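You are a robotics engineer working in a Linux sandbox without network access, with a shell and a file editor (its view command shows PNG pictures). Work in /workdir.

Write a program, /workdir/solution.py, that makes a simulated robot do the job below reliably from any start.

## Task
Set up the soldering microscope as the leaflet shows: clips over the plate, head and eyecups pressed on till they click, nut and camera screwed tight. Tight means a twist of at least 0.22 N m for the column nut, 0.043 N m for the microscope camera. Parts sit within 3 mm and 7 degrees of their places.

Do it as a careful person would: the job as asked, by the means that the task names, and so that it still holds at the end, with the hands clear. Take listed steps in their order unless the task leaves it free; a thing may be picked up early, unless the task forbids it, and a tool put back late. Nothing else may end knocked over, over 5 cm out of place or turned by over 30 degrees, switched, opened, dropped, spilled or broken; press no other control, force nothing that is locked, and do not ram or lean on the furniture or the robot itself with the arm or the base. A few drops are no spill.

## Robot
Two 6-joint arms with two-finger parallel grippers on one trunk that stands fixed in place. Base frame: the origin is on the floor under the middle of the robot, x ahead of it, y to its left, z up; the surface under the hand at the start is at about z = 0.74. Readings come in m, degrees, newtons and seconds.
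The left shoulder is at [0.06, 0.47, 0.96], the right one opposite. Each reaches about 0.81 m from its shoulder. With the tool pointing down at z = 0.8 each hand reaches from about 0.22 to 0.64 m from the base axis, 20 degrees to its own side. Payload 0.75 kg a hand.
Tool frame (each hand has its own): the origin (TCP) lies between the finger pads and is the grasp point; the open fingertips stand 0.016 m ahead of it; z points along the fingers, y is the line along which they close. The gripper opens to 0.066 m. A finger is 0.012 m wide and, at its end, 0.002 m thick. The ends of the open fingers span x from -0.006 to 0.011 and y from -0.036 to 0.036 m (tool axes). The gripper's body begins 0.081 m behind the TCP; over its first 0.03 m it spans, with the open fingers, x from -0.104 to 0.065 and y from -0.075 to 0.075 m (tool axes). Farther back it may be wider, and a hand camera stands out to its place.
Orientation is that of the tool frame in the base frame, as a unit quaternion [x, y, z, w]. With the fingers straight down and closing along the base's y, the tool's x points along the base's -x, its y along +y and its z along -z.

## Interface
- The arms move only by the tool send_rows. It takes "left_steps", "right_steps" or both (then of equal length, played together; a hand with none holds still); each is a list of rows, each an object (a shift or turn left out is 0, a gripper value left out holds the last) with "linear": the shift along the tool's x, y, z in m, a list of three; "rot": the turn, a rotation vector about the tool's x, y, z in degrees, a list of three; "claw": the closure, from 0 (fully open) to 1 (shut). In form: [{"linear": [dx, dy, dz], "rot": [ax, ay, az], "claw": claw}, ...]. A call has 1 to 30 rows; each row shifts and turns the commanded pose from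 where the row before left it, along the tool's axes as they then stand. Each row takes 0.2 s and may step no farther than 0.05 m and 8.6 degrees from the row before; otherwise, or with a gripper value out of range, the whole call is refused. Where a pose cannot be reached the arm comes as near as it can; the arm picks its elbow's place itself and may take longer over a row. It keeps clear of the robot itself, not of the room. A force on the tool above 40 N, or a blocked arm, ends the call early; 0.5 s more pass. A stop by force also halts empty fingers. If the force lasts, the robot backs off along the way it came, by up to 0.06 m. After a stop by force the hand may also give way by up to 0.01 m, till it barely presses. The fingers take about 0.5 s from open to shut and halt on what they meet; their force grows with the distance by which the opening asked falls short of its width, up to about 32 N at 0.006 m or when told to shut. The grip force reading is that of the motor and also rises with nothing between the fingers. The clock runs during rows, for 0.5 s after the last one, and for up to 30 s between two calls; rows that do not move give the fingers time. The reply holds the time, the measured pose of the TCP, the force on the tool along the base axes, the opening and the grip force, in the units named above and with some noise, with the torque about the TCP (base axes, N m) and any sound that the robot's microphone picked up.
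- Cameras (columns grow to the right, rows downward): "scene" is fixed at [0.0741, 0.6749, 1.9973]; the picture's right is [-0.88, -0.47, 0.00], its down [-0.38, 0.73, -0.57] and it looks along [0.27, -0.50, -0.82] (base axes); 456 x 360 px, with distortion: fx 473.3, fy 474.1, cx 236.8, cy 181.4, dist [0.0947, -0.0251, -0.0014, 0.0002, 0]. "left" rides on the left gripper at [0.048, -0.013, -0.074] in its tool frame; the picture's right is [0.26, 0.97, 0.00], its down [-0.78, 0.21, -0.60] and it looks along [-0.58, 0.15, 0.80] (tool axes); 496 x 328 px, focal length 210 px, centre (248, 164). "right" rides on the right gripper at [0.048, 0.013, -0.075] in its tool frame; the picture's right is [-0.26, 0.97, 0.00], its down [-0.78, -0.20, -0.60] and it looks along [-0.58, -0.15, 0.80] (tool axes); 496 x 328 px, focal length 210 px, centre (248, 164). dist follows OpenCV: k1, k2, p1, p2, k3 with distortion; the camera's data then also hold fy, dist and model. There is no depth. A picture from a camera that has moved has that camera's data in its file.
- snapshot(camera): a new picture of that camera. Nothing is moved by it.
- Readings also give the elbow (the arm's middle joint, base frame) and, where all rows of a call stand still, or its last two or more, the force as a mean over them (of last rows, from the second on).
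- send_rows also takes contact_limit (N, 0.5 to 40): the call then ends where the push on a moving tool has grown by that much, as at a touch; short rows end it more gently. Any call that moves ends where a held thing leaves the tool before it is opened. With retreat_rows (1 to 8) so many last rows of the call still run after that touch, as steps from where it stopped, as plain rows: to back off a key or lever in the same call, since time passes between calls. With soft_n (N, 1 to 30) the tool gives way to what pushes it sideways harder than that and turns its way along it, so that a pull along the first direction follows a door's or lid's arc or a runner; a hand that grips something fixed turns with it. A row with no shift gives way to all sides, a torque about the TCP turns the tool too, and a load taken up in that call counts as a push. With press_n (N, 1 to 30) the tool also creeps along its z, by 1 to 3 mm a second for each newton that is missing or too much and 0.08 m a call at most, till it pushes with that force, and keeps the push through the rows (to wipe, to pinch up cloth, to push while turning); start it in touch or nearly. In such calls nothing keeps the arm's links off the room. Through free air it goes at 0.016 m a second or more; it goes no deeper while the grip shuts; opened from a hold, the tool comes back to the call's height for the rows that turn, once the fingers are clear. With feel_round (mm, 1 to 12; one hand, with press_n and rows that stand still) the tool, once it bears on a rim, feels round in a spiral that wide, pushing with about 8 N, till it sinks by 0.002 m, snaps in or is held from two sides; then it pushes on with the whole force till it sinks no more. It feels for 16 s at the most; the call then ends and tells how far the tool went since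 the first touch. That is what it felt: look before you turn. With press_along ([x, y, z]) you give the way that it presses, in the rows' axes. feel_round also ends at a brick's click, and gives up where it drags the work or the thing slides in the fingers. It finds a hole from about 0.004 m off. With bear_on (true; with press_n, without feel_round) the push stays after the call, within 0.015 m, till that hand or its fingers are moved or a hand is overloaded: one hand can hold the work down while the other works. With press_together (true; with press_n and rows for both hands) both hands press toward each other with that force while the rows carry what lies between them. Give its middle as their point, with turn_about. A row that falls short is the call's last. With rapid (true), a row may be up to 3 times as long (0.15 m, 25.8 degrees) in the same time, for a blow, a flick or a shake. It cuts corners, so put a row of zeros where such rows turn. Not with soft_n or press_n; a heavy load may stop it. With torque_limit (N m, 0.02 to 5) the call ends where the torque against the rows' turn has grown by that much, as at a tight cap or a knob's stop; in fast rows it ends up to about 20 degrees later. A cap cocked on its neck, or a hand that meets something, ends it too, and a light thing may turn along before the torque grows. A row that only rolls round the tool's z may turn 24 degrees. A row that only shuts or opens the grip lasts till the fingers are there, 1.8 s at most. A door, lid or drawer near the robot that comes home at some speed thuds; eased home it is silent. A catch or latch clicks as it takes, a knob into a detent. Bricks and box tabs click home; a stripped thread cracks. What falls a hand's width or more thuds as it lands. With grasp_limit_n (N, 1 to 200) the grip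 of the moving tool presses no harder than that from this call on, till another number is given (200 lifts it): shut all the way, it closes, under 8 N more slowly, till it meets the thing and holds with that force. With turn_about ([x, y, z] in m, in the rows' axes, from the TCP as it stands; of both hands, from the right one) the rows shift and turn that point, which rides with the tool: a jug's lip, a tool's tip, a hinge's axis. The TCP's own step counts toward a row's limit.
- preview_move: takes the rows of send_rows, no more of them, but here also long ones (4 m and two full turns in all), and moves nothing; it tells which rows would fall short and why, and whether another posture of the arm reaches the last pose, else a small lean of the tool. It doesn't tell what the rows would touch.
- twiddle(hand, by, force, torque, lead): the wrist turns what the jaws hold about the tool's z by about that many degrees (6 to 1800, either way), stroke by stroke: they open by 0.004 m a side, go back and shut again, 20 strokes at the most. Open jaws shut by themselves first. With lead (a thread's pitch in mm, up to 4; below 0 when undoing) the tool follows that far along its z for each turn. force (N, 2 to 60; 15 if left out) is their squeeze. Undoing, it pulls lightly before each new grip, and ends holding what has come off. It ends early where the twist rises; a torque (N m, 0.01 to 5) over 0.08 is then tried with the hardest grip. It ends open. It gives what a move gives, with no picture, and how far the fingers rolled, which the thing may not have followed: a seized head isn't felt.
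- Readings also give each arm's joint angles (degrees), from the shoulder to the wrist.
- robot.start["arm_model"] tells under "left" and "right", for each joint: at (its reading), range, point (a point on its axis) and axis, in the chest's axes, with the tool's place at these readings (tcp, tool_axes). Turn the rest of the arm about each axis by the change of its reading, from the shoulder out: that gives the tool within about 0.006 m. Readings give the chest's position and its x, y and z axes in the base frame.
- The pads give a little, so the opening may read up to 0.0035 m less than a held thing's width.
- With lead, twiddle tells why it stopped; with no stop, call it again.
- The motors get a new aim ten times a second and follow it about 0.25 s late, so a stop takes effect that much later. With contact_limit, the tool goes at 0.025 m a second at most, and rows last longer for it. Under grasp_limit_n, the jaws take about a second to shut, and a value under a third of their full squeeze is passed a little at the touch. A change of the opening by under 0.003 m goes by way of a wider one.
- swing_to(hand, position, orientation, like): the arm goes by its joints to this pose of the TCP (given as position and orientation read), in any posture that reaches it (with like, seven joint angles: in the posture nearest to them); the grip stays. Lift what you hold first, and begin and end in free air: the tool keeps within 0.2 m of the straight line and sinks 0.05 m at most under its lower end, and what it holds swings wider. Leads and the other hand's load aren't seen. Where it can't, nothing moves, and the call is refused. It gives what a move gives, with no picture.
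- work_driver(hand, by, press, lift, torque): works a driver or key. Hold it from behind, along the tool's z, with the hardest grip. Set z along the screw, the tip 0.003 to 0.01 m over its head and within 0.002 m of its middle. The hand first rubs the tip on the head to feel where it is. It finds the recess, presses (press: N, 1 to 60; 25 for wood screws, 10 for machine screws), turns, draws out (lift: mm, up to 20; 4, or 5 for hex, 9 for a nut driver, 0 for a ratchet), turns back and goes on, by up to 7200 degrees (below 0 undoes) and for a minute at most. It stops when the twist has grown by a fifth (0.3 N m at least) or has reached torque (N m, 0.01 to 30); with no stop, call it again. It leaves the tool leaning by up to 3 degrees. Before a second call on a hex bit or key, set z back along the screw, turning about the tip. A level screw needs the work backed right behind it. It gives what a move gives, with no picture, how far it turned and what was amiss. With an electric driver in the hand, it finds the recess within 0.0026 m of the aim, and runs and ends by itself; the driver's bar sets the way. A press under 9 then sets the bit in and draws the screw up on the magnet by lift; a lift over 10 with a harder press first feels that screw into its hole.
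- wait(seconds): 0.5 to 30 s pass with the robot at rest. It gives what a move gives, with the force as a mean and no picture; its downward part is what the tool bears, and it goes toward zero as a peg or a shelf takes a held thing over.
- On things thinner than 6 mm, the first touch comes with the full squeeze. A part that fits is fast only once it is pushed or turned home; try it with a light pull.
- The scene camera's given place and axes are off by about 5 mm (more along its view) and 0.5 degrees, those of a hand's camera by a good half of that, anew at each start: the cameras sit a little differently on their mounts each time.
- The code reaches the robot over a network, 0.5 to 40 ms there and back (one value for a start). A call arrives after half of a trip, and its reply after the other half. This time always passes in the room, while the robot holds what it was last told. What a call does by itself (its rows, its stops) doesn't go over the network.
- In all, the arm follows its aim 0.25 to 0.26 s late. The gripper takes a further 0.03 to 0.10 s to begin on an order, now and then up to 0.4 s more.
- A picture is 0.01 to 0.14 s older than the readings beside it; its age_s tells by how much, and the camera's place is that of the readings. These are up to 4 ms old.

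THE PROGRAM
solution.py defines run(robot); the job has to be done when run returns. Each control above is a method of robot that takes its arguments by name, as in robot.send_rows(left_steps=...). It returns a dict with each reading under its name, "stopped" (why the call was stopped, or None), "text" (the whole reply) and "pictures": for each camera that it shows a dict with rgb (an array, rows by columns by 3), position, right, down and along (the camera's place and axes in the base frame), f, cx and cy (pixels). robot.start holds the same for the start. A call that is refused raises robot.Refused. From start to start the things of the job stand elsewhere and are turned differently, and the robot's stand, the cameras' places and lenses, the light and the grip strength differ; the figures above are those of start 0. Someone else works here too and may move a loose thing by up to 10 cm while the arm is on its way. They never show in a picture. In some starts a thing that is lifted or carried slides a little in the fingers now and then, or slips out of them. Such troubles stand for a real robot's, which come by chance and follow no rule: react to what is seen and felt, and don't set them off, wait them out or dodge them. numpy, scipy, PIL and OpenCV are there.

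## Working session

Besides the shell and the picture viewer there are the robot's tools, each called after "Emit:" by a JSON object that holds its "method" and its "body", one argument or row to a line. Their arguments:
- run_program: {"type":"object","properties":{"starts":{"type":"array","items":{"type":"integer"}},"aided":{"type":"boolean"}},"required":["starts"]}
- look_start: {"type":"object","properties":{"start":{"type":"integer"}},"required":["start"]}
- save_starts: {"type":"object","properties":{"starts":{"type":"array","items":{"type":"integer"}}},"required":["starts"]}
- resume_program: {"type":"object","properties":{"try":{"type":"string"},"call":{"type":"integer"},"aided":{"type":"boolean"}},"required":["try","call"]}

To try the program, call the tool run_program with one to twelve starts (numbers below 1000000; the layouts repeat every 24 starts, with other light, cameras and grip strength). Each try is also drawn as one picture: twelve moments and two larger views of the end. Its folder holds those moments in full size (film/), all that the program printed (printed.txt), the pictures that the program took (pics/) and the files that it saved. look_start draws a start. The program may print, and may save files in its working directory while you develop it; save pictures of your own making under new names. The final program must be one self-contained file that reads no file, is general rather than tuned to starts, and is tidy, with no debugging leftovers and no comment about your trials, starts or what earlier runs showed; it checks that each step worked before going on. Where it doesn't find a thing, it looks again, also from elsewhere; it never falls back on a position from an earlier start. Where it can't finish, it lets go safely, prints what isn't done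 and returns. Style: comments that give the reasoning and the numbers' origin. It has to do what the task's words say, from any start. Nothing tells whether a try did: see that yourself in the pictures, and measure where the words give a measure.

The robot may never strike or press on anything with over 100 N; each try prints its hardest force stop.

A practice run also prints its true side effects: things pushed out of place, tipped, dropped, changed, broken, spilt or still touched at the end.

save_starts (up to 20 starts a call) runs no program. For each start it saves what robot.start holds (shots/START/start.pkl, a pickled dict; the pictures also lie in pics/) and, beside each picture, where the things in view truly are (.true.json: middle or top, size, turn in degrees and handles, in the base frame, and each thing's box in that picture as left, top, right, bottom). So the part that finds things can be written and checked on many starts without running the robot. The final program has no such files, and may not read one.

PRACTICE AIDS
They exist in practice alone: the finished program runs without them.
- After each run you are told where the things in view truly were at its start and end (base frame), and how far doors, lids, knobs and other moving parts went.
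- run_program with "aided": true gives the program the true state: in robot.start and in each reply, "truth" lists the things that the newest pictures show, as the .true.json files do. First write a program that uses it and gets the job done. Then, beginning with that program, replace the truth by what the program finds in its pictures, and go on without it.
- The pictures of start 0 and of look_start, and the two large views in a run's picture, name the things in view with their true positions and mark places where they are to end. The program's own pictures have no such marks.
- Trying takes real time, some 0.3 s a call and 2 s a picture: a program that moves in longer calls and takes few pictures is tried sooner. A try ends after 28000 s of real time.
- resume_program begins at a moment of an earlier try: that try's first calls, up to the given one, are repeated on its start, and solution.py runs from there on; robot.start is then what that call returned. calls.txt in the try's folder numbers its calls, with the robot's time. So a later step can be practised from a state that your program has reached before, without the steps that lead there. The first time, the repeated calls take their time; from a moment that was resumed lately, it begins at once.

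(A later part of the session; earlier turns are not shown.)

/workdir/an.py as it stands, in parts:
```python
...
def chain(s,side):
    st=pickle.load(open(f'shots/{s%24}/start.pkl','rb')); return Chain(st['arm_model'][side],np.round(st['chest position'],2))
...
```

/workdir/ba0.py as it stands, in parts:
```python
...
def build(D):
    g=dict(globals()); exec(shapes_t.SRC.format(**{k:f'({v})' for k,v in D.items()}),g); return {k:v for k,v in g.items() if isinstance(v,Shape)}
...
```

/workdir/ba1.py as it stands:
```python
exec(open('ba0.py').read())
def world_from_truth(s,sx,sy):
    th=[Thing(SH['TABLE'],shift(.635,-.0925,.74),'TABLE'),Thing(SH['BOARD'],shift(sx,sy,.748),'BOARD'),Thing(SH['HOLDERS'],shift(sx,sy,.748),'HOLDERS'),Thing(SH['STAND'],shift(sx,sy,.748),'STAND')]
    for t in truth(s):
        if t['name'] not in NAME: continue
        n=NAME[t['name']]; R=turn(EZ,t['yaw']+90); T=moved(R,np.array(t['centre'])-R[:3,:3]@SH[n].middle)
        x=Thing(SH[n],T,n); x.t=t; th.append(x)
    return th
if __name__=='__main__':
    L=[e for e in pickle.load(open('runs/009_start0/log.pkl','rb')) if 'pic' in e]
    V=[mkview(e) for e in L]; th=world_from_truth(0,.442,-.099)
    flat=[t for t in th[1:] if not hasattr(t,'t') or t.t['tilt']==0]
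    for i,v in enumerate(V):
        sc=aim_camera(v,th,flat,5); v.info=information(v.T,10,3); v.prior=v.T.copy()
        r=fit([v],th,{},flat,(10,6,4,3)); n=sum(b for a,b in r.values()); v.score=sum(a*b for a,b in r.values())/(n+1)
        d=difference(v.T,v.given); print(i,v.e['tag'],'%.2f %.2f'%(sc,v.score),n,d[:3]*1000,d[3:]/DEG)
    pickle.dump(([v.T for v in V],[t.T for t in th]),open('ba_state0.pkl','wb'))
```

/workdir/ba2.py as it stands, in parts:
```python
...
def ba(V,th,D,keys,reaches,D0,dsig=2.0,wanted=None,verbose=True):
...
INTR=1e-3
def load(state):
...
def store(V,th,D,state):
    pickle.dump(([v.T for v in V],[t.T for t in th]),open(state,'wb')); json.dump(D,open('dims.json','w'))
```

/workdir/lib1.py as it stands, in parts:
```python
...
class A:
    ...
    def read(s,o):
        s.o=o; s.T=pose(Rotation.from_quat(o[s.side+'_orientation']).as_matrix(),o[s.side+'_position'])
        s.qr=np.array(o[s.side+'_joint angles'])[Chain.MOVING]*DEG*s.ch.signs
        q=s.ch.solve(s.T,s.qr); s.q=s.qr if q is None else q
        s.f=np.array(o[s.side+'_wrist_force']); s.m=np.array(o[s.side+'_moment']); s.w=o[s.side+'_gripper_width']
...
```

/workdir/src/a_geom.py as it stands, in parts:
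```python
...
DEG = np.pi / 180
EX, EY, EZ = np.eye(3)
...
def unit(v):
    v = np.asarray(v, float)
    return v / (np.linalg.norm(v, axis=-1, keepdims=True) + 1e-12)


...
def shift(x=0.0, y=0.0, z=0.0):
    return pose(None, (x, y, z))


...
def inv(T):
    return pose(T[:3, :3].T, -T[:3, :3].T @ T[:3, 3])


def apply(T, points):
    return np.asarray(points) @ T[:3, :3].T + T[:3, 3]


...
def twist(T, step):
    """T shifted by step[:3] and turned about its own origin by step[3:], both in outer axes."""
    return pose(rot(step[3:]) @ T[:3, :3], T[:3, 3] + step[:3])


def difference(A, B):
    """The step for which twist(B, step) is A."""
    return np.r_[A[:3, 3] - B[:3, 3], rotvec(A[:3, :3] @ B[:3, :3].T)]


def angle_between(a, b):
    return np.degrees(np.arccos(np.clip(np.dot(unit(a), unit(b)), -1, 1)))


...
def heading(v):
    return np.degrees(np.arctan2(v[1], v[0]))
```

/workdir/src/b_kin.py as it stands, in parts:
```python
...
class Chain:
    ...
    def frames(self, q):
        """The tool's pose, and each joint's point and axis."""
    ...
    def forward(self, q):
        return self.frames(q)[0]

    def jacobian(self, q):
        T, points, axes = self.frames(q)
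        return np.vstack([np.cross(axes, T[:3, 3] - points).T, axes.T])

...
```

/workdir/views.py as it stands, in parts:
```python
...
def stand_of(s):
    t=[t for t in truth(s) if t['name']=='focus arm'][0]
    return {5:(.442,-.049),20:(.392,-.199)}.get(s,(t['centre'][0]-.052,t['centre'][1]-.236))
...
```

View /workdir/v/a.png

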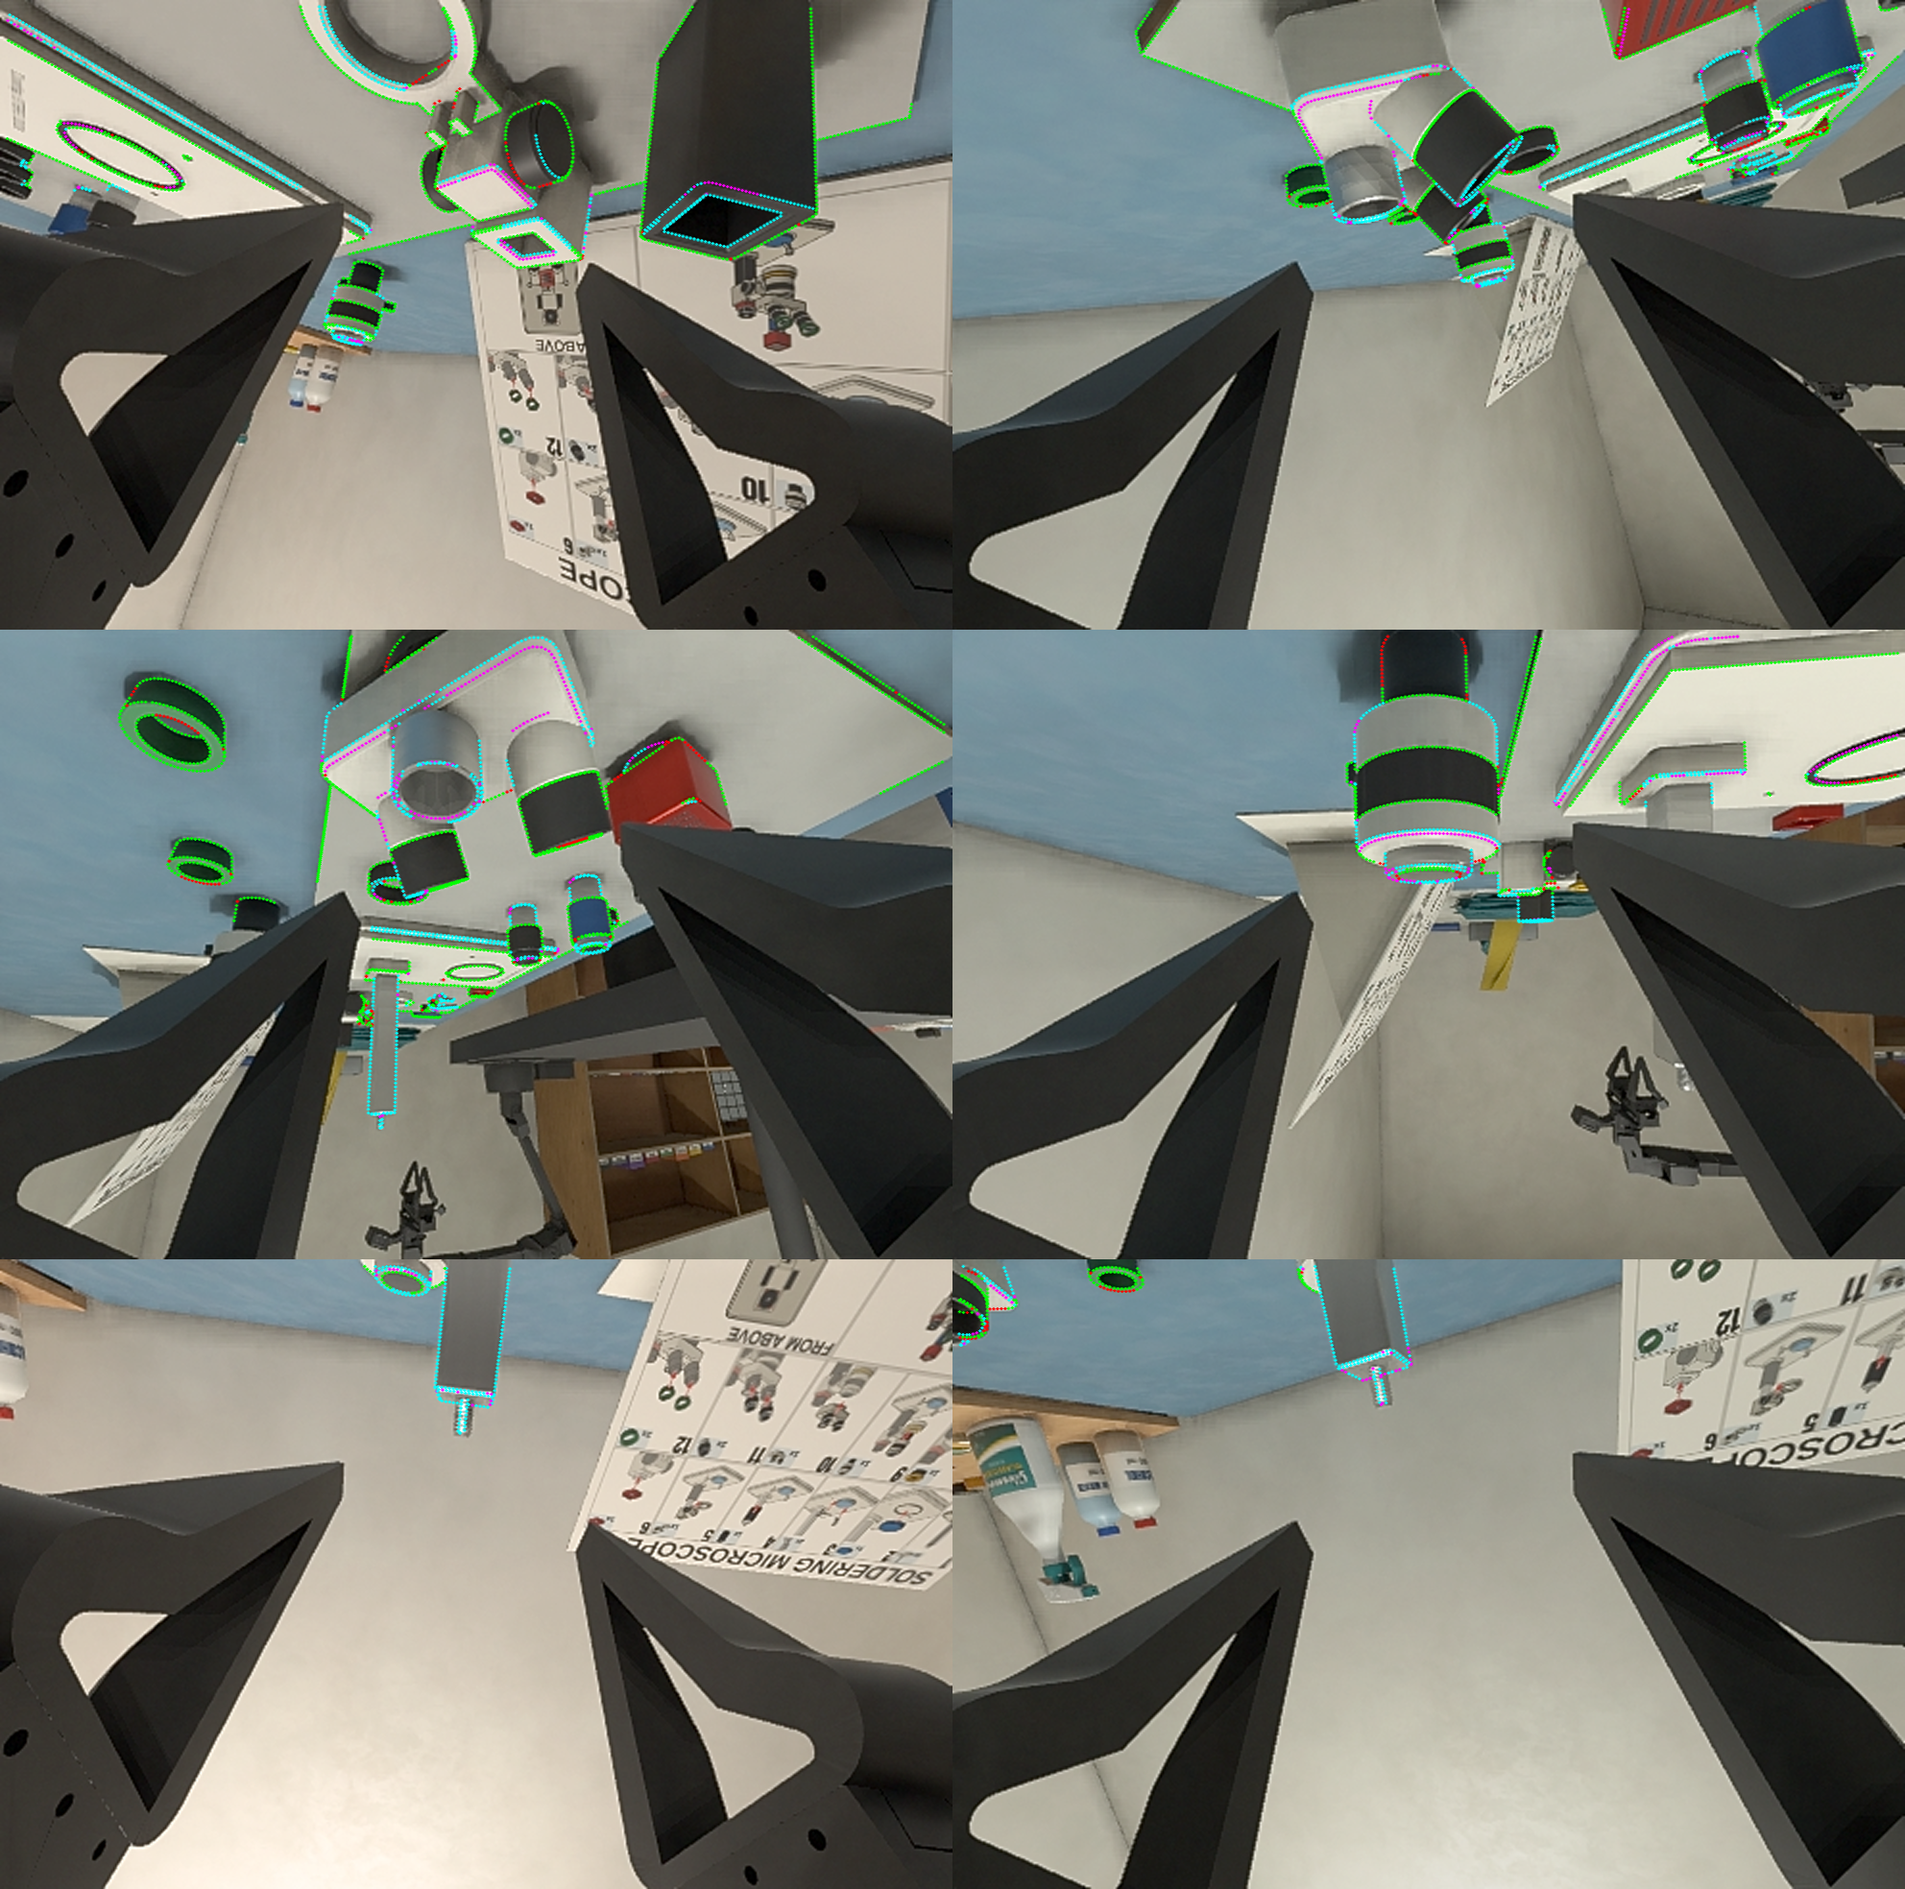

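```bash
cd /workdir; cat > t4.py <<'EOF'
exec(open('ba2.py').read())
D['s_sr']=3.8; D['s_sh']=184.5; SH=build(D)
V,th=load('ba_state2.pkl')
fix=['s_sr','s_sh']
D0=dict(D); INTR=1.0
V2=[v for i,v in enumerate(V) if i not in (61,72,73,84,94,108,118)]
sd=ba(V2,th,D,[k for k in D if k not in fix],(3,2,2),D0,dsig=1)
store(V,th,D,'ba_state3.pkl')
print(' '.join(f'{k}={D[k]:.1f}' for k in D))
pickle.dump([dict(T=v.T,cov=v.cov,score=v.score,n=v.n,mount=v.mount,given=v.given,**{k:v.e[k] for k in ('side','q','qc','f','m','tag')}) for v in V2],open('cams.pkl','wb'))
for t in th[1:]: print(t.name,(t.T[:3,3]*1000).round(1),round(heading(t.T[:3,0]),1),round(angle_between(t.T[:3,2],EZ),1),((t.middle-t.t['centre'])*1000).round(1) if hasattr(t,'t') else '')
EOF
time python t4.py
cat > t5.py <<'EOF'
exec(open('an.py').read())
from scipy.optimize import least_squares
C=pickle.load(open('cams.pkl','rb'))
def grav(ch,q):
    T,P,A=ch.frames(q); ms=[(0.8,(P[1]+P[2])/2,1),(0.35,P[2]+(P[4]-P[2])*.35,2),(0.4,P[2]+(P[4]-P[2])*.8,3),(0.2,apply(T,[0,0,-.17]),4),(0.6,apply(T,[-.005,0,-.11]),5)]
    return np.array([sum(m*np.cross(p-P[j],[0,0,-9.81])@A[j] for m,p,k in ms if k>=j) for j in range(6)])
for side in ('left','right'):
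    ch=chain(0,side); E=[c for c in C if c['side']==side and c['score']>.75 and c['n']>300]
    for c in E: c['g']=grav(ch,c['q']); c['W']=np.linalg.inv(np.linalg.cholesky(c['cov']+np.diag([.0004]*3+[.002]*3)**2))
    mount=E[0]['mount']
    def model(c,x,terms):
        p={}; i=0
        for t in terms: p[t]=x[i:i+6]; i+=6
        z=np.zeros(6); q=c['q']+p.get('off',z)+p.get('sag',z)*c['g']+p.get('scale',z)*c['q']+p.get('sin',z)*np.sin(c['q'])+p.get('cos',z)*np.cos(c['q'])+p.get('lash',z)*np.tanh((c['qc']-c['q'])/.003)+p.get('sg',z)*np.tanh(c['g']/.05)+p.get('sin2',z)*np.sin(2*c['q'])+p.get('cos2',z)*np.cos(2*c['q'])
        T=ch.forward(q)@twist(np.eye(4),p.get('mount',z))@mount
        b=p.get('base',z); return shift(*ch.shoulder)@twist(np.eye(4),b)@shift(*-ch.shoulder)@T
    for terms in (['off'],['off','mount'],['off','mount','base'],['off','mount','sag'],['off','mount','sg'],['off','mount','lash'],['off','mount','scale'],['off','mount','sin','cos'],['off','mount','sag','sg'],['off','mount','sag','sg','base'],['off','mount','sag','sg','lash'],['off','mount','sag','sg','sin','cos']):
        f=lambda x:np.r_[np.concatenate([c['W']@difference(c['T'],model(c,x,terms)) for c in E]),x/.03]
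        r=least_squares(f,np.zeros(6*len(terms)),loss='soft_l1',f_scale=2); d=np.array([difference(c['T'],model(c,r.x,terms)) for c in E])
        print(side,len(E),terms,'cost %.0f'%r.cost,'rms',np.sqrt((d[:,:3]**2).mean(0))*1000,np.sqrt((d[:,3:]**2).mean(0))/DEG)
        if len(terms)>=4 or len(terms)==2:
            for t,x in zip(terms,r.x.reshape(-1,6)): print('      ',t,np.r_[x[:3]*1000,x[3:]/DEG] if t in('mount','base') else x/DEG)
EOF
time python t5.py
```

```text
3 found 0.851 med res 0.196 [(np.float64(210.15), array([247.5 , 163.17])), (np.float64(210.25), array([247.41, 163.41]))]
2 found 0.851 med res 0.192 [(np.float64(210.15), array([247.49, 163.13])), (np.float64(210.24), array([247.41, 163.35]))]
2 found 0.851 med res 0.190 [(np.float64(210.14), array([247.48, 163.12])), (np.float64(210.24), array([247.4 , 163.35]))]
b_x=145.0 b_y=380.4 s_h1=12.7 s_dx=104.1 s_dy=74.2 s_h=19.7 s_rx=-40.0 s_ri=30.4 s_ro=34.0 s_rh=22.2 s_hx=-14.9 s_hy=50.0 s_hr=2.7 s_cx=65.2 s_boss=20.8 s_bh=33.4 s_col=10.9 s_ch=170.0 s_sr=3.8 s_sh=184.5 h_x=-105.2 h1_y=-150.4 h2_y=-215.5 h3_y=-280.5 h_ri=12.0 h_ro=15.5 h_h=11.2 hz_x=90.1 hz_y=-160.5 hz_ri=18.1 hz_ro=21.4 hz_h=13.2 hb_x=-70.0 hb_y1=255.3 hb_y2=305.4 hb_ri=2.8 hb_ro=6.4 hb_h=11.3 p_r=30.0 p_h=12.4 c_pr=2.3 c_pl=18.7 c_r=6.5 c_h=32.0 c_l=42.3 c_w=3.3 c_z0=19.8 c_z1=19.8 sp_i=11.4 sp_o=16.9 sp_h=75.8 sp_c=3.1 co_i=11.6 co_o=17.2 co_h=12.5 co_c=3.8 a_i=10.8 a_o=22.3 a_h=49.8 a_bx=-38.3 a_bl=17.1 a_bw=18.9 a_bh=43.3 a_kr=16.4 a_kx=-38.0 a_kz=23.7 a_ky=34.7 a_nw=16.0 a_rx=-105.0 a_ri=24.2 a_ro=33.1 a_rh=13.4 a_lx=-67.6 a_ll=4.2 a_ly=7.3 a_lw=2.5 a_lh=29.3 l_ri=17.9 l_rs=23.6 l_z=20.2 l_ro=29.4 l_h=29.1 z_rs=17.0 z_z0=34.0 z_r=28.3 z_z1=51.5 z_z2=69.5 z_rb=28.4 z_z3=80.3 z_rt=17.5 z_h=89.3 z_rg=12.9 z_kx=40.6 z_kw=3.7 z_k0=34.4 z_k1=43.1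 e_rs=11.6 e_z0=20.9 e_r=14.9 e_z1=42.8 e_rt=12.2 e_h=49.9 e_rg=10.0 ad_rs=11.5 ad_z0=21.1 ad_r=14.9 ad_z1=50.5 ad_rt=12.1 ad_h=56.4 ad_rg=7.9 n_r=18.7 n_ri=4.2 n_h=16.9 u_ri=12.6 u_r0=15.8 u_r=17.8 u_z=14.8 u_h=15.4 m_rs=15.9 m_ri=12.9 m_z0=8.7 m_o=19.6 m_h=41.7 m_c=2.9 hd_ri=17.5 hd_rs=26.6 hd_z0=11.2 hd_bx=-0.0 hd_x=25.9 hd_y=47.0 hd_h=36.6 hd_c=8.3 hd_px=10.9 hd_pi=13.4 hd_po=14.8 hd_ph=58.6 hd_tx=-31.8 hd_ty=31.1 hd_tz=65.2 hd_ta=30.7 hd_ti=13.5 hd_to=14.8 hd_tl=20.8
BOARD [442.  -99.1 747.9] -0.0 0.0 
HOLDERS [442. -99. 748.] 0.0 0.0 
STAND [441.9 -99.2 748. ] -0.0 0.0 
PLATE [342.9 287.  743.6] 101.3 12.7 [-0.   0.3 -1.4]
CLIP [385.9 134.7 754. ] 152.7 89.7 [-0.3  0.7 -0.3]
CLIP [351.6 213.9 754.1] -168.4 89.8 [-0.6  0.6 -0.3]
SPACER [519.2 232.3 747.2] -137.0 0.0 [0.2 0.3 0.1]
ARM [552.2 136.1 748.1] -0.0 0.0 [ 0.3  0.1 -0.1]
COLLAR [324.8  52.  747.8] -83.0 0.0 [-0.2 -0.   0. ]
LIGHT [438.1 267.4 747.5] -54.2 0.0 [0.1 0.4 0. ]
ZOOM [ 630.7 -152.4  740.2] 29.3 0.0 [ 0.  -0.5 -0.1]
EYEPIECE [ 414.  -236.4  748.1] 84.3 0.0 [-0.  -0.4 -0. ]
EYEPIECE [ 401.9 -619.1  754.9] 143.3 90.1 [ 0.2 -0.5 -0.2]
ADAPTER [ 393.9 -298.5  747.9] -82.7 0.0 [-0.1 -0.5  0.1]
NUT [470.7 387.7 739.5] 158.9 0.0 [-0.3  0.7 -0.1]
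HEAD [ 547.2 -412.7  747.7] -35.7 0.0 [-0.2 -0.4  0.1]
CUP [ 659.1 -234.3  740.3] -140.9 0.0 [ 0.1 -0.3 -0. ]
CUP [ 649.6 -354.3  740.3] -74.1 0.0 [ 0.6 -0.3 -0. ]
CAMERA [ 436.9 -412.6  748.1] 166.4 0.0 [-0.1 -0.6 -0. ]
left 57 ['off'] cost 2845 rms [6.35 6.36 4.16] [0.39 0.45 0.29]
left 57 ['off', 'mount'] cost 135 rms [1.07 0.95 0.47] [0.32 0.33 0.13]
       off [ 0.74 -0.24  0.37 -1.96 -0.33  1.36]
       mount [ 6.67  1.98 -7.92 -0.12  0.05  1.36]
left 57 ['off', 'mount', 'base'] cost 81 rms [0.9  0.87 0.37] [0.33 0.33 0.13]
left 57 ['off', 'mount', 'sag'] cost 133 rms [1.1  0.95 0.46] [0.32 0.33 0.13]
left 57 ['off', 'mount', 'sg'] cost 134 rms [1.08 0.95 0.47] [0.32 0.33 0.14]
left 57 ['off', 'mount', 'lash'] cost 132 rms [1.08 0.94 0.46] [0.32 0.33 0.13]
left 57 ['off', 'mount', 'scale'] cost 117 rms [1.04 0.88 0.46] [0.32 0.33 0.16]
left 57 ['off', 'mount', 'sin', 'cos'] cost 117 rms [1.04 0.87 0.46] [0.32 0.33 0.15]
       off [ 0.79 -0.19  0.44 -1.98 -0.29  1.35]
       mount [ 6.78  2.   -7.36 -0.12  0.06  1.35]
       sin [ 0.15 -0.03 -0.04 -0.03 -0.01  0.01]
       cos [ 0.07 -0.14 -0.01  0.04  0.02 -0.03]
left 57 ['off', 'mount', 'sag', 'sg'] cost 133 rms [1.1  0.95 0.46] [0.32 0.33 0.14]
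       off [ 0.74 -0.15  0.22 -1.96 -0.32  1.36]
       mount [ 6.65  1.98 -7.89 -0.13  0.05  1.36]
       sag [ 0.    0.01 -0.02  0.02  0.05 -0.03]
       sg [-0.   -0.15  0.22  0.01  0.01  0.16]
left 57 ['off', 'mount', 'sag', 'sg', 'base'] cost 77 rms [0.91 0.86 0.37] [0.32 0.32 0.12]
       off [ 0.33  0.05  0.09 -1.92 -0.29  1.33]
       mount [ 6.78  1.99 -7.44 -0.17  0.1   1.33]
       sag [-0.    0.   -0.04 -0.15 -0.03 -0.02]
       sg [0.   0.05 0.09 0.05 0.05 0.04]
       base [-0.48  1.66  0.93 -0.12 -0.05  0.33]
left 57 ['off', 'mount', 'sag', 'sg', 'lash'] cost 131 rms [1.1  0.94 0.45] [0.32 0.33 0.13]
       off [ 0.74 -0.15  0.22 -1.96 -0.32  1.36]
       mount [ 6.65  1.98 -7.89 -0.13  0.05  1.36]
       sag [-0.    0.01 -0.02 -0.02  0.01 -0.03]
       sg [ 0.   -0.15  0.22  0.01  0.02  0.19]
       lash [0.01 0.01 0.01 0.04 0.02 0.01]
left 57 ['off', 'mount', 'sag', 'sg', 'sin', 'cos'] cost 113 rms [1.02 0.86 0.43] [0.32 0.33 0.15]
       off [ 0.79 -0.05  0.22 -1.98 -0.31  1.35]
       mount [ 6.77  1.99 -7.4  -0.12  0.08  1.35]
       sag [-0.   -0.05  0.   -0.2  -0.12 -0.02]
       sg [-0.   -0.05  0.22  0.03  0.03  0.29]
       sin [ 0.15  0.26 -0.04 -0.06 -0.01  0.02]
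       cos [ 0.08 -0.05  0.05  0.04  0.06 -0.04]
right 49 ['off'] cost 1360 rms [3.28 3.71 2.09] [0.23 0.54 0.25]
right 49 ['off', 'mount'] cost 486 rms [1.49 1.19 1.4 ] [0.21 0.38 0.2 ]
       off [ 1.18  0.12  0.16 -2.89 -0.94  0.19]
       mount [-2.68 -1.37  4.36  0.43 -0.12  0.19]
right 49 ['off', 'mount', 'base'] cost 47 rms [0.29 0.36 0.3 ] [0.08 0.07 0.09]
right 49 ['off', 'mount', 'sag'] cost 476 rms [1.44 1.21 1.41] [0.23 0.37 0.19]
right 49 ['off', 'mount', 'sg'] cost 483 rms [1.47 1.18 1.39] [0.22 0.38 0.19]
right 49 ['off', 'mount', 'lash'] cost 464 rms [1.48 1.18 1.33] [0.19 0.38 0.19]
right 49 ['off', 'mount', 'scale'] cost 439 rms [1.17 0.97 1.48] [0.24 0.37 0.22]
right 49 ['off', 'mount', 'sin', 'cos'] cost 423 rms [1.1  0.96 1.47] [0.22 0.36 0.22]
       off [ 1.03 -0.68  0.44 -2.76 -1.09  0.23]
       mount [-2.35 -1.61  5.54  0.45 -0.12  0.23]
       sin [ 0.33  0.26 -0.19 -0.13  0.23  0.08]
       cos [ 0.05  0.59  0.18 -0.24  0.06  0.2 ]
right 49 ['off', 'mount', 'sag', 'sg'] cost 475 rms [1.44 1.2  1.41] [0.23 0.37 0.2 ]
       off [ 1.18  0.06 -0.03 -2.88 -1.01  0.18]
       mount [-2.75 -1.42  4.49  0.44 -0.18  0.18]
       sag [ 0.   -0.01  0.1   0.34  0.03  0.  ]
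       sg [-0.    0.06 -0.03 -0.01 -0.06  0.15]
right 49 ['off', 'mount', 'sag', 'sg', 'base'] cost 44 rms [0.28 0.35 0.3 ] [0.08 0.07 0.09]
       off [ 0.41  0.29 -0.12 -2.66 -0.83  0.08]
       mount [-2.3  -1.44  5.01  0.12 -0.04  0.08]
       sag [-0.    0.01 -0.03 -0.16  0.03 -0.  ]
       sg [ 0.    0.29 -0.12  0.04 -0.01 -0.18]
       base [-4.28  2.03 -0.2  -0.24 -0.44  0.41]
right 49 ['off', 'mount', 'sag', 'sg', 'lash'] cost 453 rms [1.42 1.22 1.38] [0.21 0.36 0.19]
       off [ 1.18 -0.   -0.04 -2.86 -0.94  0.17]
       mount [-2.52 -1.43  4.83  0.42 -0.15  0.17]
       sag [-0.    0.01  0.1   0.17 -0.15  0.01]
       sg [ 0.   -0.   -0.04  0.   -0.01  0.11]
       lash [0.07 0.05 0.03 0.1  0.08 0.13]
right 49 ['off', 'mount', 'sag', 'sg', 'sin', 'cos'] cost 417 rms [1.05 0.95 1.49] [0.21 0.34 0.23]
       off [ 0.98 -0.27  0.33 -2.74 -1.18  0.22]
       mount [-2.3  -1.62  5.34  0.45 -0.1   0.22]
       sag [-0.   -0.   -0.07 -0.26 -0.15  0.03]
       sg [ 0.   -0.27  0.33 -0.   -0.03  0.58]
       sin [ 0.35  0.08 -0.18 -0.2   0.17  0.11]
       cos [ 0.1   0.58  0.39 -0.27  0.21  0.2 ]
real	0m53.730s
user	0m52.038s
sys	0m1.991s

real	6m2.766s
user	6m9.430s
sys	0m0.194s
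```

```bash
cd /workdir; cat > t6.py <<'EOF'
exec(open('views.py').read().split("if __name__")[0])
for s in range(24):
    sx,sy=stand_of(s); st=pickle.load(open(f'shots/{s}/start.pkl','rb')); out=[]
    for X in ([sx+.065,sy,.748+.18],[sx-.04,sy,.748+.16],[sx-.029,sy,.748+.29]):
        for side in ('left','right'):
            ch=chain(s,side); u=unit(np.r_[(np.array(X)-ch.shoulder)[:2],0])
            for t in range(0,91,5):
                z=-EZ*np.cos(t*DEG)+u*np.sin(t*DEG); w=X-z*ch.hand
                if np.linalg.norm(w-ch.shoulder)<.59: break
            else: t=99
            out.append(t)
    print(s,'%.3f %.3f'%(sx,sy),st['chest position'],ch.shoulder.round(3),'nut',out[:2],'zoom',out[2:4],'cam',out[4:])
print(np.degrees(ch.limits))
EOF
python t6.py; python - <<'EOF'
import json
d=json.load(open('/workdir/shots/3/pics/000_scene.true.json')); print({k:(v if k!='things' else len(v)) for k,v in d.items()})
EOF
```

```text
0 0.442 -0.100 [-0.0001, 0.0001, 0.9598] [ 0.06 -0.47  0.96] nut [50, 5] zoom [30, 0] cam [40, 0]
1 0.342 0.050 [-0.0, -0.0003, 0.9598] [ 0.06 -0.47  0.96] nut [0, 20] zoom [0, 5] cam [0, 20]
2 0.392 0.000 [0.0001, 0.0001, 0.9601] [ 0.06 -0.47  0.96] nut [15, 15] zoom [0, 0] cam [15, 15]
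3 0.392 0.000 [-0.0002, 0.0002, 0.9599] [ 0.06 -0.47  0.96] nut [15, 15] zoom [0, 0] cam [15, 15]
4 0.392 0.000 [-0.0001, -0.0001, 0.9602] [ 0.06 -0.47  0.96] nut [15, 15] zoom [0, 0] cam [15, 15]
5 0.442 -0.049 [-0.0, 0.0001, 0.96] [ 0.06 -0.47  0.96] nut [35, 15] zoom [15, 0] cam [30, 10]
6 0.392 0.000 [0.0001, -0.0, 0.96] [ 0.06 -0.47  0.96] nut [15, 15] zoom [0, 0] cam [15, 15]
7 0.442 0.050 [-0.0001, -0.0, 0.9599] [ 0.06 -0.47  0.96] nut [15, 35] zoom [0, 15] cam [10, 30]
8 0.342 0.150 [0.0001, 0.0, 0.9601] [ 0.06 -0.47  0.96] nut [0, 45] zoom [0, 30] cam [0, 40]
9 0.392 0.050 [0.0, -0.0, 0.9598] [ 0.06 -0.47  0.96] nut [5, 25] zoom [0, 10] cam [0, 25]
10 0.392 -0.200 [-0.0002, -0.0001, 0.9599] [ 0.06 -0.47  0.96] nut [75, 0] zoom [50, 0] cam [60, 0]
11 0.442 0.050 [0.0001, -0.0001, 0.9601] [ 0.06 -0.47  0.96] nut [15, 35] zoom [0, 15] cam [10, 30]
12 0.392 0.000 [0.0, -0.0, 0.9601] [ 0.06 -0.47  0.96] nut [15, 15] zoom [0, 0] cam [15, 15]
13 0.342 0.150 [0.0001, -0.0001, 0.9599] [ 0.06 -0.47  0.96] nut [0, 45] zoom [0, 30] cam [0, 40]
14 0.392 0.000 [-0.0002, -0.0, 0.9602] [ 0.06 -0.47  0.96] nut [15, 15] zoom [0, 0] cam [15, 15]
15 0.392 0.100 [-0.0001, -0.0001, 0.9602] [ 0.06 -0.47  0.96] nut [0, 40] zoom [0, 20] cam [0, 35]
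16 0.392 -0.200 [0.0001, 0.0002, 0.9599] [ 0.06 -0.47  0.96] nut [75, 0] zoom [50, 0] cam [60, 0]
17 0.392 0.000 [0.0001, 0.0, 0.96] [ 0.06 -0.47  0.96] nut [15, 15] zoom [0, 0] cam [15, 15]
18 0.392 0.050 [-0.0001, -0.0001, 0.9599] [ 0.06 -0.47  0.96] nut [5, 25] zoom [0, 10] cam [0, 25]
19 0.392 -0.100 [-0.0002, 0.0, 0.9601] [ 0.06 -0.47  0.96] nut [40, 0] zoom [20, 0] cam [35, 0]
20 0.392 -0.199 [-0.0001, 0.0001, 0.96] [ 0.06 -0.47  0.96] nut [75, 0] zoom [50, 0] cam [60, 0]
21 0.392 0.000 [0.0001, -0.0001, 0.96] [ 0.06 -0.47  0.96] nut [15, 15] zoom [0, 0] cam [15, 15]
22 0.342 0.050 [-0.0002, -0.0001, 0.96] [ 0.06 -0.47  0.96] nut [0, 20] zoom [0, 5] cam [0, 20]
23 0.392 0.100 [0.0002, 0.0, 0.9601] [ 0.06 -0.47  0.96] nut [0, 40] zoom [0, 20] cam [0, 35]
[[-175.  175.]
 [-104.   70.]
 [   2.  178.]
 [-175.  175.]
 [-105.  126.]
 [-175.  175.]]
{'time_s': 0.0, 'things': 16}
```

```bash
cd /workdir; cat e3.py e4.py; cat > t7.py <<'EOF'
exec(open('an.py').read())
def grav(ch,q):
    T,P,A=ch.frames(q); ms=[(0.8,(P[1]+P[2])/2,1),(0.35,P[2]+(P[4]-P[2])*.35,2),(0.4,P[2]+(P[4]-P[2])*.8,3),(0.2,apply(T,[0,0,-.17]),4),(0.6,apply(T,[-.025,0,-.11]),5)]
    return np.array([sum(m*np.cross(p-P[j],[0,0,-9.81])@A[j] for m,p,k in ms if k>=j) for j in range(6)])
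L=[e for e in pickle.load(open('runs/009_start0/log.pkl','rb')) if 'o' in e]
print(L[5]['o']['text'])
for side in ('left','right'):
    ch=chain(0,side); E=[e for e in L if e['side']==side]
    lag=np.array([e['qc']-e['q'] for e in E])[1:]; dq=np.diff([e['q'] for e in E],axis=0); E=E[1:]
    tau=np.array([ch.jacobian(e['q']).T@np.r_[e['o'][side+'_wrist_force'],e['o'][side+'_moment']] for e in E]); g=np.array([grav(ch,e['q']) for e in E])
    for j in range(6):
        ok=np.abs(dq[:,j])>2*DEG; s=np.sign(dq[ok,j]); 
        A=np.c_[lag[ok,j],g[ok,j],np.ones(ok.sum())]; x=np.linalg.lstsq(A,tau[ok,j],rcond=None)[0]
        B=np.c_[s,s*np.abs(g[ok,j]),g[ok,j],np.ones(ok.sum())]; y=np.linalg.lstsq(B,lag[ok,j]/DEG,rcond=None)[0]
        print(side,j,'tau=K lag+a g+c',x,'res %.3f'%np.std(A@x-tau[ok,j]),' lag=',y.round(3),'res %.2f'%np.std(B@y-lag[ok,j]/DEG),'g range',g[:,j].min().round(2),g[:,j].max().round(2))
EOF
python t7.py
```

```text
def run(robot):
    import os
    t=time.time(); a=np.random.rand(300,300)
    for i in range(200): a=np.sin(a)+1
    print('bench',time.time()-t,os.cpu_count())
    L=A(robot,'left'); R=A(robot,'right')
    L.home(); R.home()
    rng=np.random.default_rng(0)
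    for arm,sg in ((L,1),(R,-1)):
      for pos in ([0.42,0.25*sg,1.0],[0.48,0.1*sg,1.02]):
        arm.go(moved(turn(EY,-10)@DOWN,pos)); q0=arm.qc.copy()
        for d in (3,2.5,2,1.5,1,0.5,0,-0.5,-1,-2,-3,-2.75,-2.5,-2.25,-2,-1.5,-1,0):
            arm.goq(q0+d*DEG*np.ones(6)); print(arm.side,d,(arm.q-q0)/DEG,(arm.q-arm.qc)/DEG,arm.f,arm.m)
        arm.read(robot.wait(seconds=10)); print('wait',(arm.q-q0)/DEG)
      for k in range(25):
        arm.goq(q0+rng.normal(size=6)*DEG*np.array([4,2,2,8,8,8]));print('r',(arm.q-arm.qc)/DEG)
      arm.home()
    save()
def run(robot):
    L=A(robot,'left'); R=A(robot,'right')
    f=open('out.txt','w')
    R.home()
    for pos in ([0.40,0.20,0.95],):
        T0=moved(DOWN,pos); L.go(T0)
        def rep(tag):
            d=difference(L.T,T0); print(tag,(L.C-T0)[:3,3]*1000,d[:3]*1000,d[3:]/DEG,L.f,(L.qr-L.qc)/DEG,file=f)
        for i in range(5): L.send([L.C]); rep('z')
        for ax in (EX,EY,EZ):
            for k in ([1,2,3,4,5,6,5,4,3,2,1,0] if ax is not EZ else [2,4,6,8,10,12,14,12,10,8,6,4,2,0]):
                L.send([moved(T0,ax*k*MM)]); rep('s')
        for trial in range(6):
            v=np.random.default_rng(trial).normal(size=3)*0.02
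            L.line(moved(T0,v)); L.line(T0); rep('plain')
            ax=np.array([1,1,2.5,0.03/MM,0.03/MM,0.03/MM])*MM
            q0=L.qc.copy(); amp=np.array([1,2,2,1.5,1.5,1.5])*DEG*0.6
            L.send([L.ch.forward(q0+amp*a) for a in (1,1,-.8,-.8,.6,.6,-.45,-.45,.3,.3,-.15,-.15,0)]); rep('dith')
    save()
t: 13.2
left_position: [0.3429, 0.2948, 0.8574]
left_orientation: [0.898, -0.385, 0.204, 0.064]
left_wrist_force: [4.2, -1.6, -4.8]
left_moment: [-0.05, -0.12, 0.03]
left_gripper_width: 0.0661
left_finger_force: 0.0
left_joint angles: [28.9, -1.8, 0.0, 139.8, 15.5, 18.4, 148.7]
left_elbow: [0.102, 0.447, 1.2633]
right_position: [0.3004, -0.5011, 1.0787]
right_orientation: [0.001, 1.0, 0.006, -0.003]
right_wrist_force: [4.5, -0.1, 1.4]
right_moment: [-0.07, 0.17, -0.05]
right_gripper_width: 0.0662
right_finger_force: 0.1
right_joint angles: [-7.9, -21.7, 0.0, 108.3, 0.6, 93.8, -7.7]
right_elbow: [0.0021, -0.4602, 1.2624]
left joints allow a turn about the tool's z of: [320.0, -30.0]
chest position: [-0.0001, 0.0001, 0.9598]
chest axes: [[1.0, 0.0, 0.0], [0.0, 1.0, 0.0], [0.0, 0.0, 1.0]]
left 0 tau=K lag+a g+c [3.58 0.   0.06] res 1.069  lag= [ 0.02  0.    0.   -0.04] res 0.37 g range 0.0 0.0
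left 1 tau=K lag+a g+c [-46.1    0.03   0.16] res 0.875  lag= [ 0.26  0.07 -0.06  0.34] res 0.50 g range 1.72 9.46
left 2 tau=K lag+a g+c [-26.2    0.13  -0.83] res 1.926  lag= [ 0.52 -0.07 -0.15  0.14] res 1.11 g range 1.08 4.22
left 3 tau=K lag+a g+c [ 4.08 -0.13 -0.  ] res 0.230  lag= [0.03 0.55 0.61 0.28] res 0.55 g range -0.55 0.56
left 4 tau=K lag+a g+c [51.74 -1.43 -0.12] res 1.541  lag= [ 0.1   0.63  0.15 -0.03] res 0.53 g range -0.53 0.57
left 5 tau=K lag+a g+c [-0.84  0.22  0.  ] res 0.043  lag= [ 0.24 -2.55 -3.34 -0.1 ] res 0.68 g range -0.07 0.1
right 0 tau=K lag+a g+c [-11.64   0.    -0.08] res 1.029  lag= [0.13 0.   0.   0.13] res 0.27 g range 0.0 0.0
right 1 tau=K lag+a g+c [-38.33  -0.12   0.67] res 0.845  lag= [ 0.54  0.04 -0.23  0.8 ] res 0.48 g range 2.74 9.4
right 2 tau=K lag+a g+c [-3.37  0.36 -1.06] res 2.060  lag= [ 1.6  -0.48  0.54 -1.27] res 1.04 g range 1.1 4.14
right 3 tau=K lag+a g+c [-1.28  0.09  0.03] res 0.266  lag= [ 0.24 -0.03 -0.12 -0.33] res 0.50 g range -0.58 0.59
right 4 tau=K lag+a g+c [-9.6  -1.77  0.04] res 1.666  lag= [ 0.02  0.57 -0.21 -0.24] res 0.49 g range -0.55 0.51
right 5 tau=K lag+a g+c [-0.14 -0.02 -0.01] res 0.046  lag= [ 0.37 -1.49  0.96  0.21] res 0.47 g range -0.11 0.11
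```

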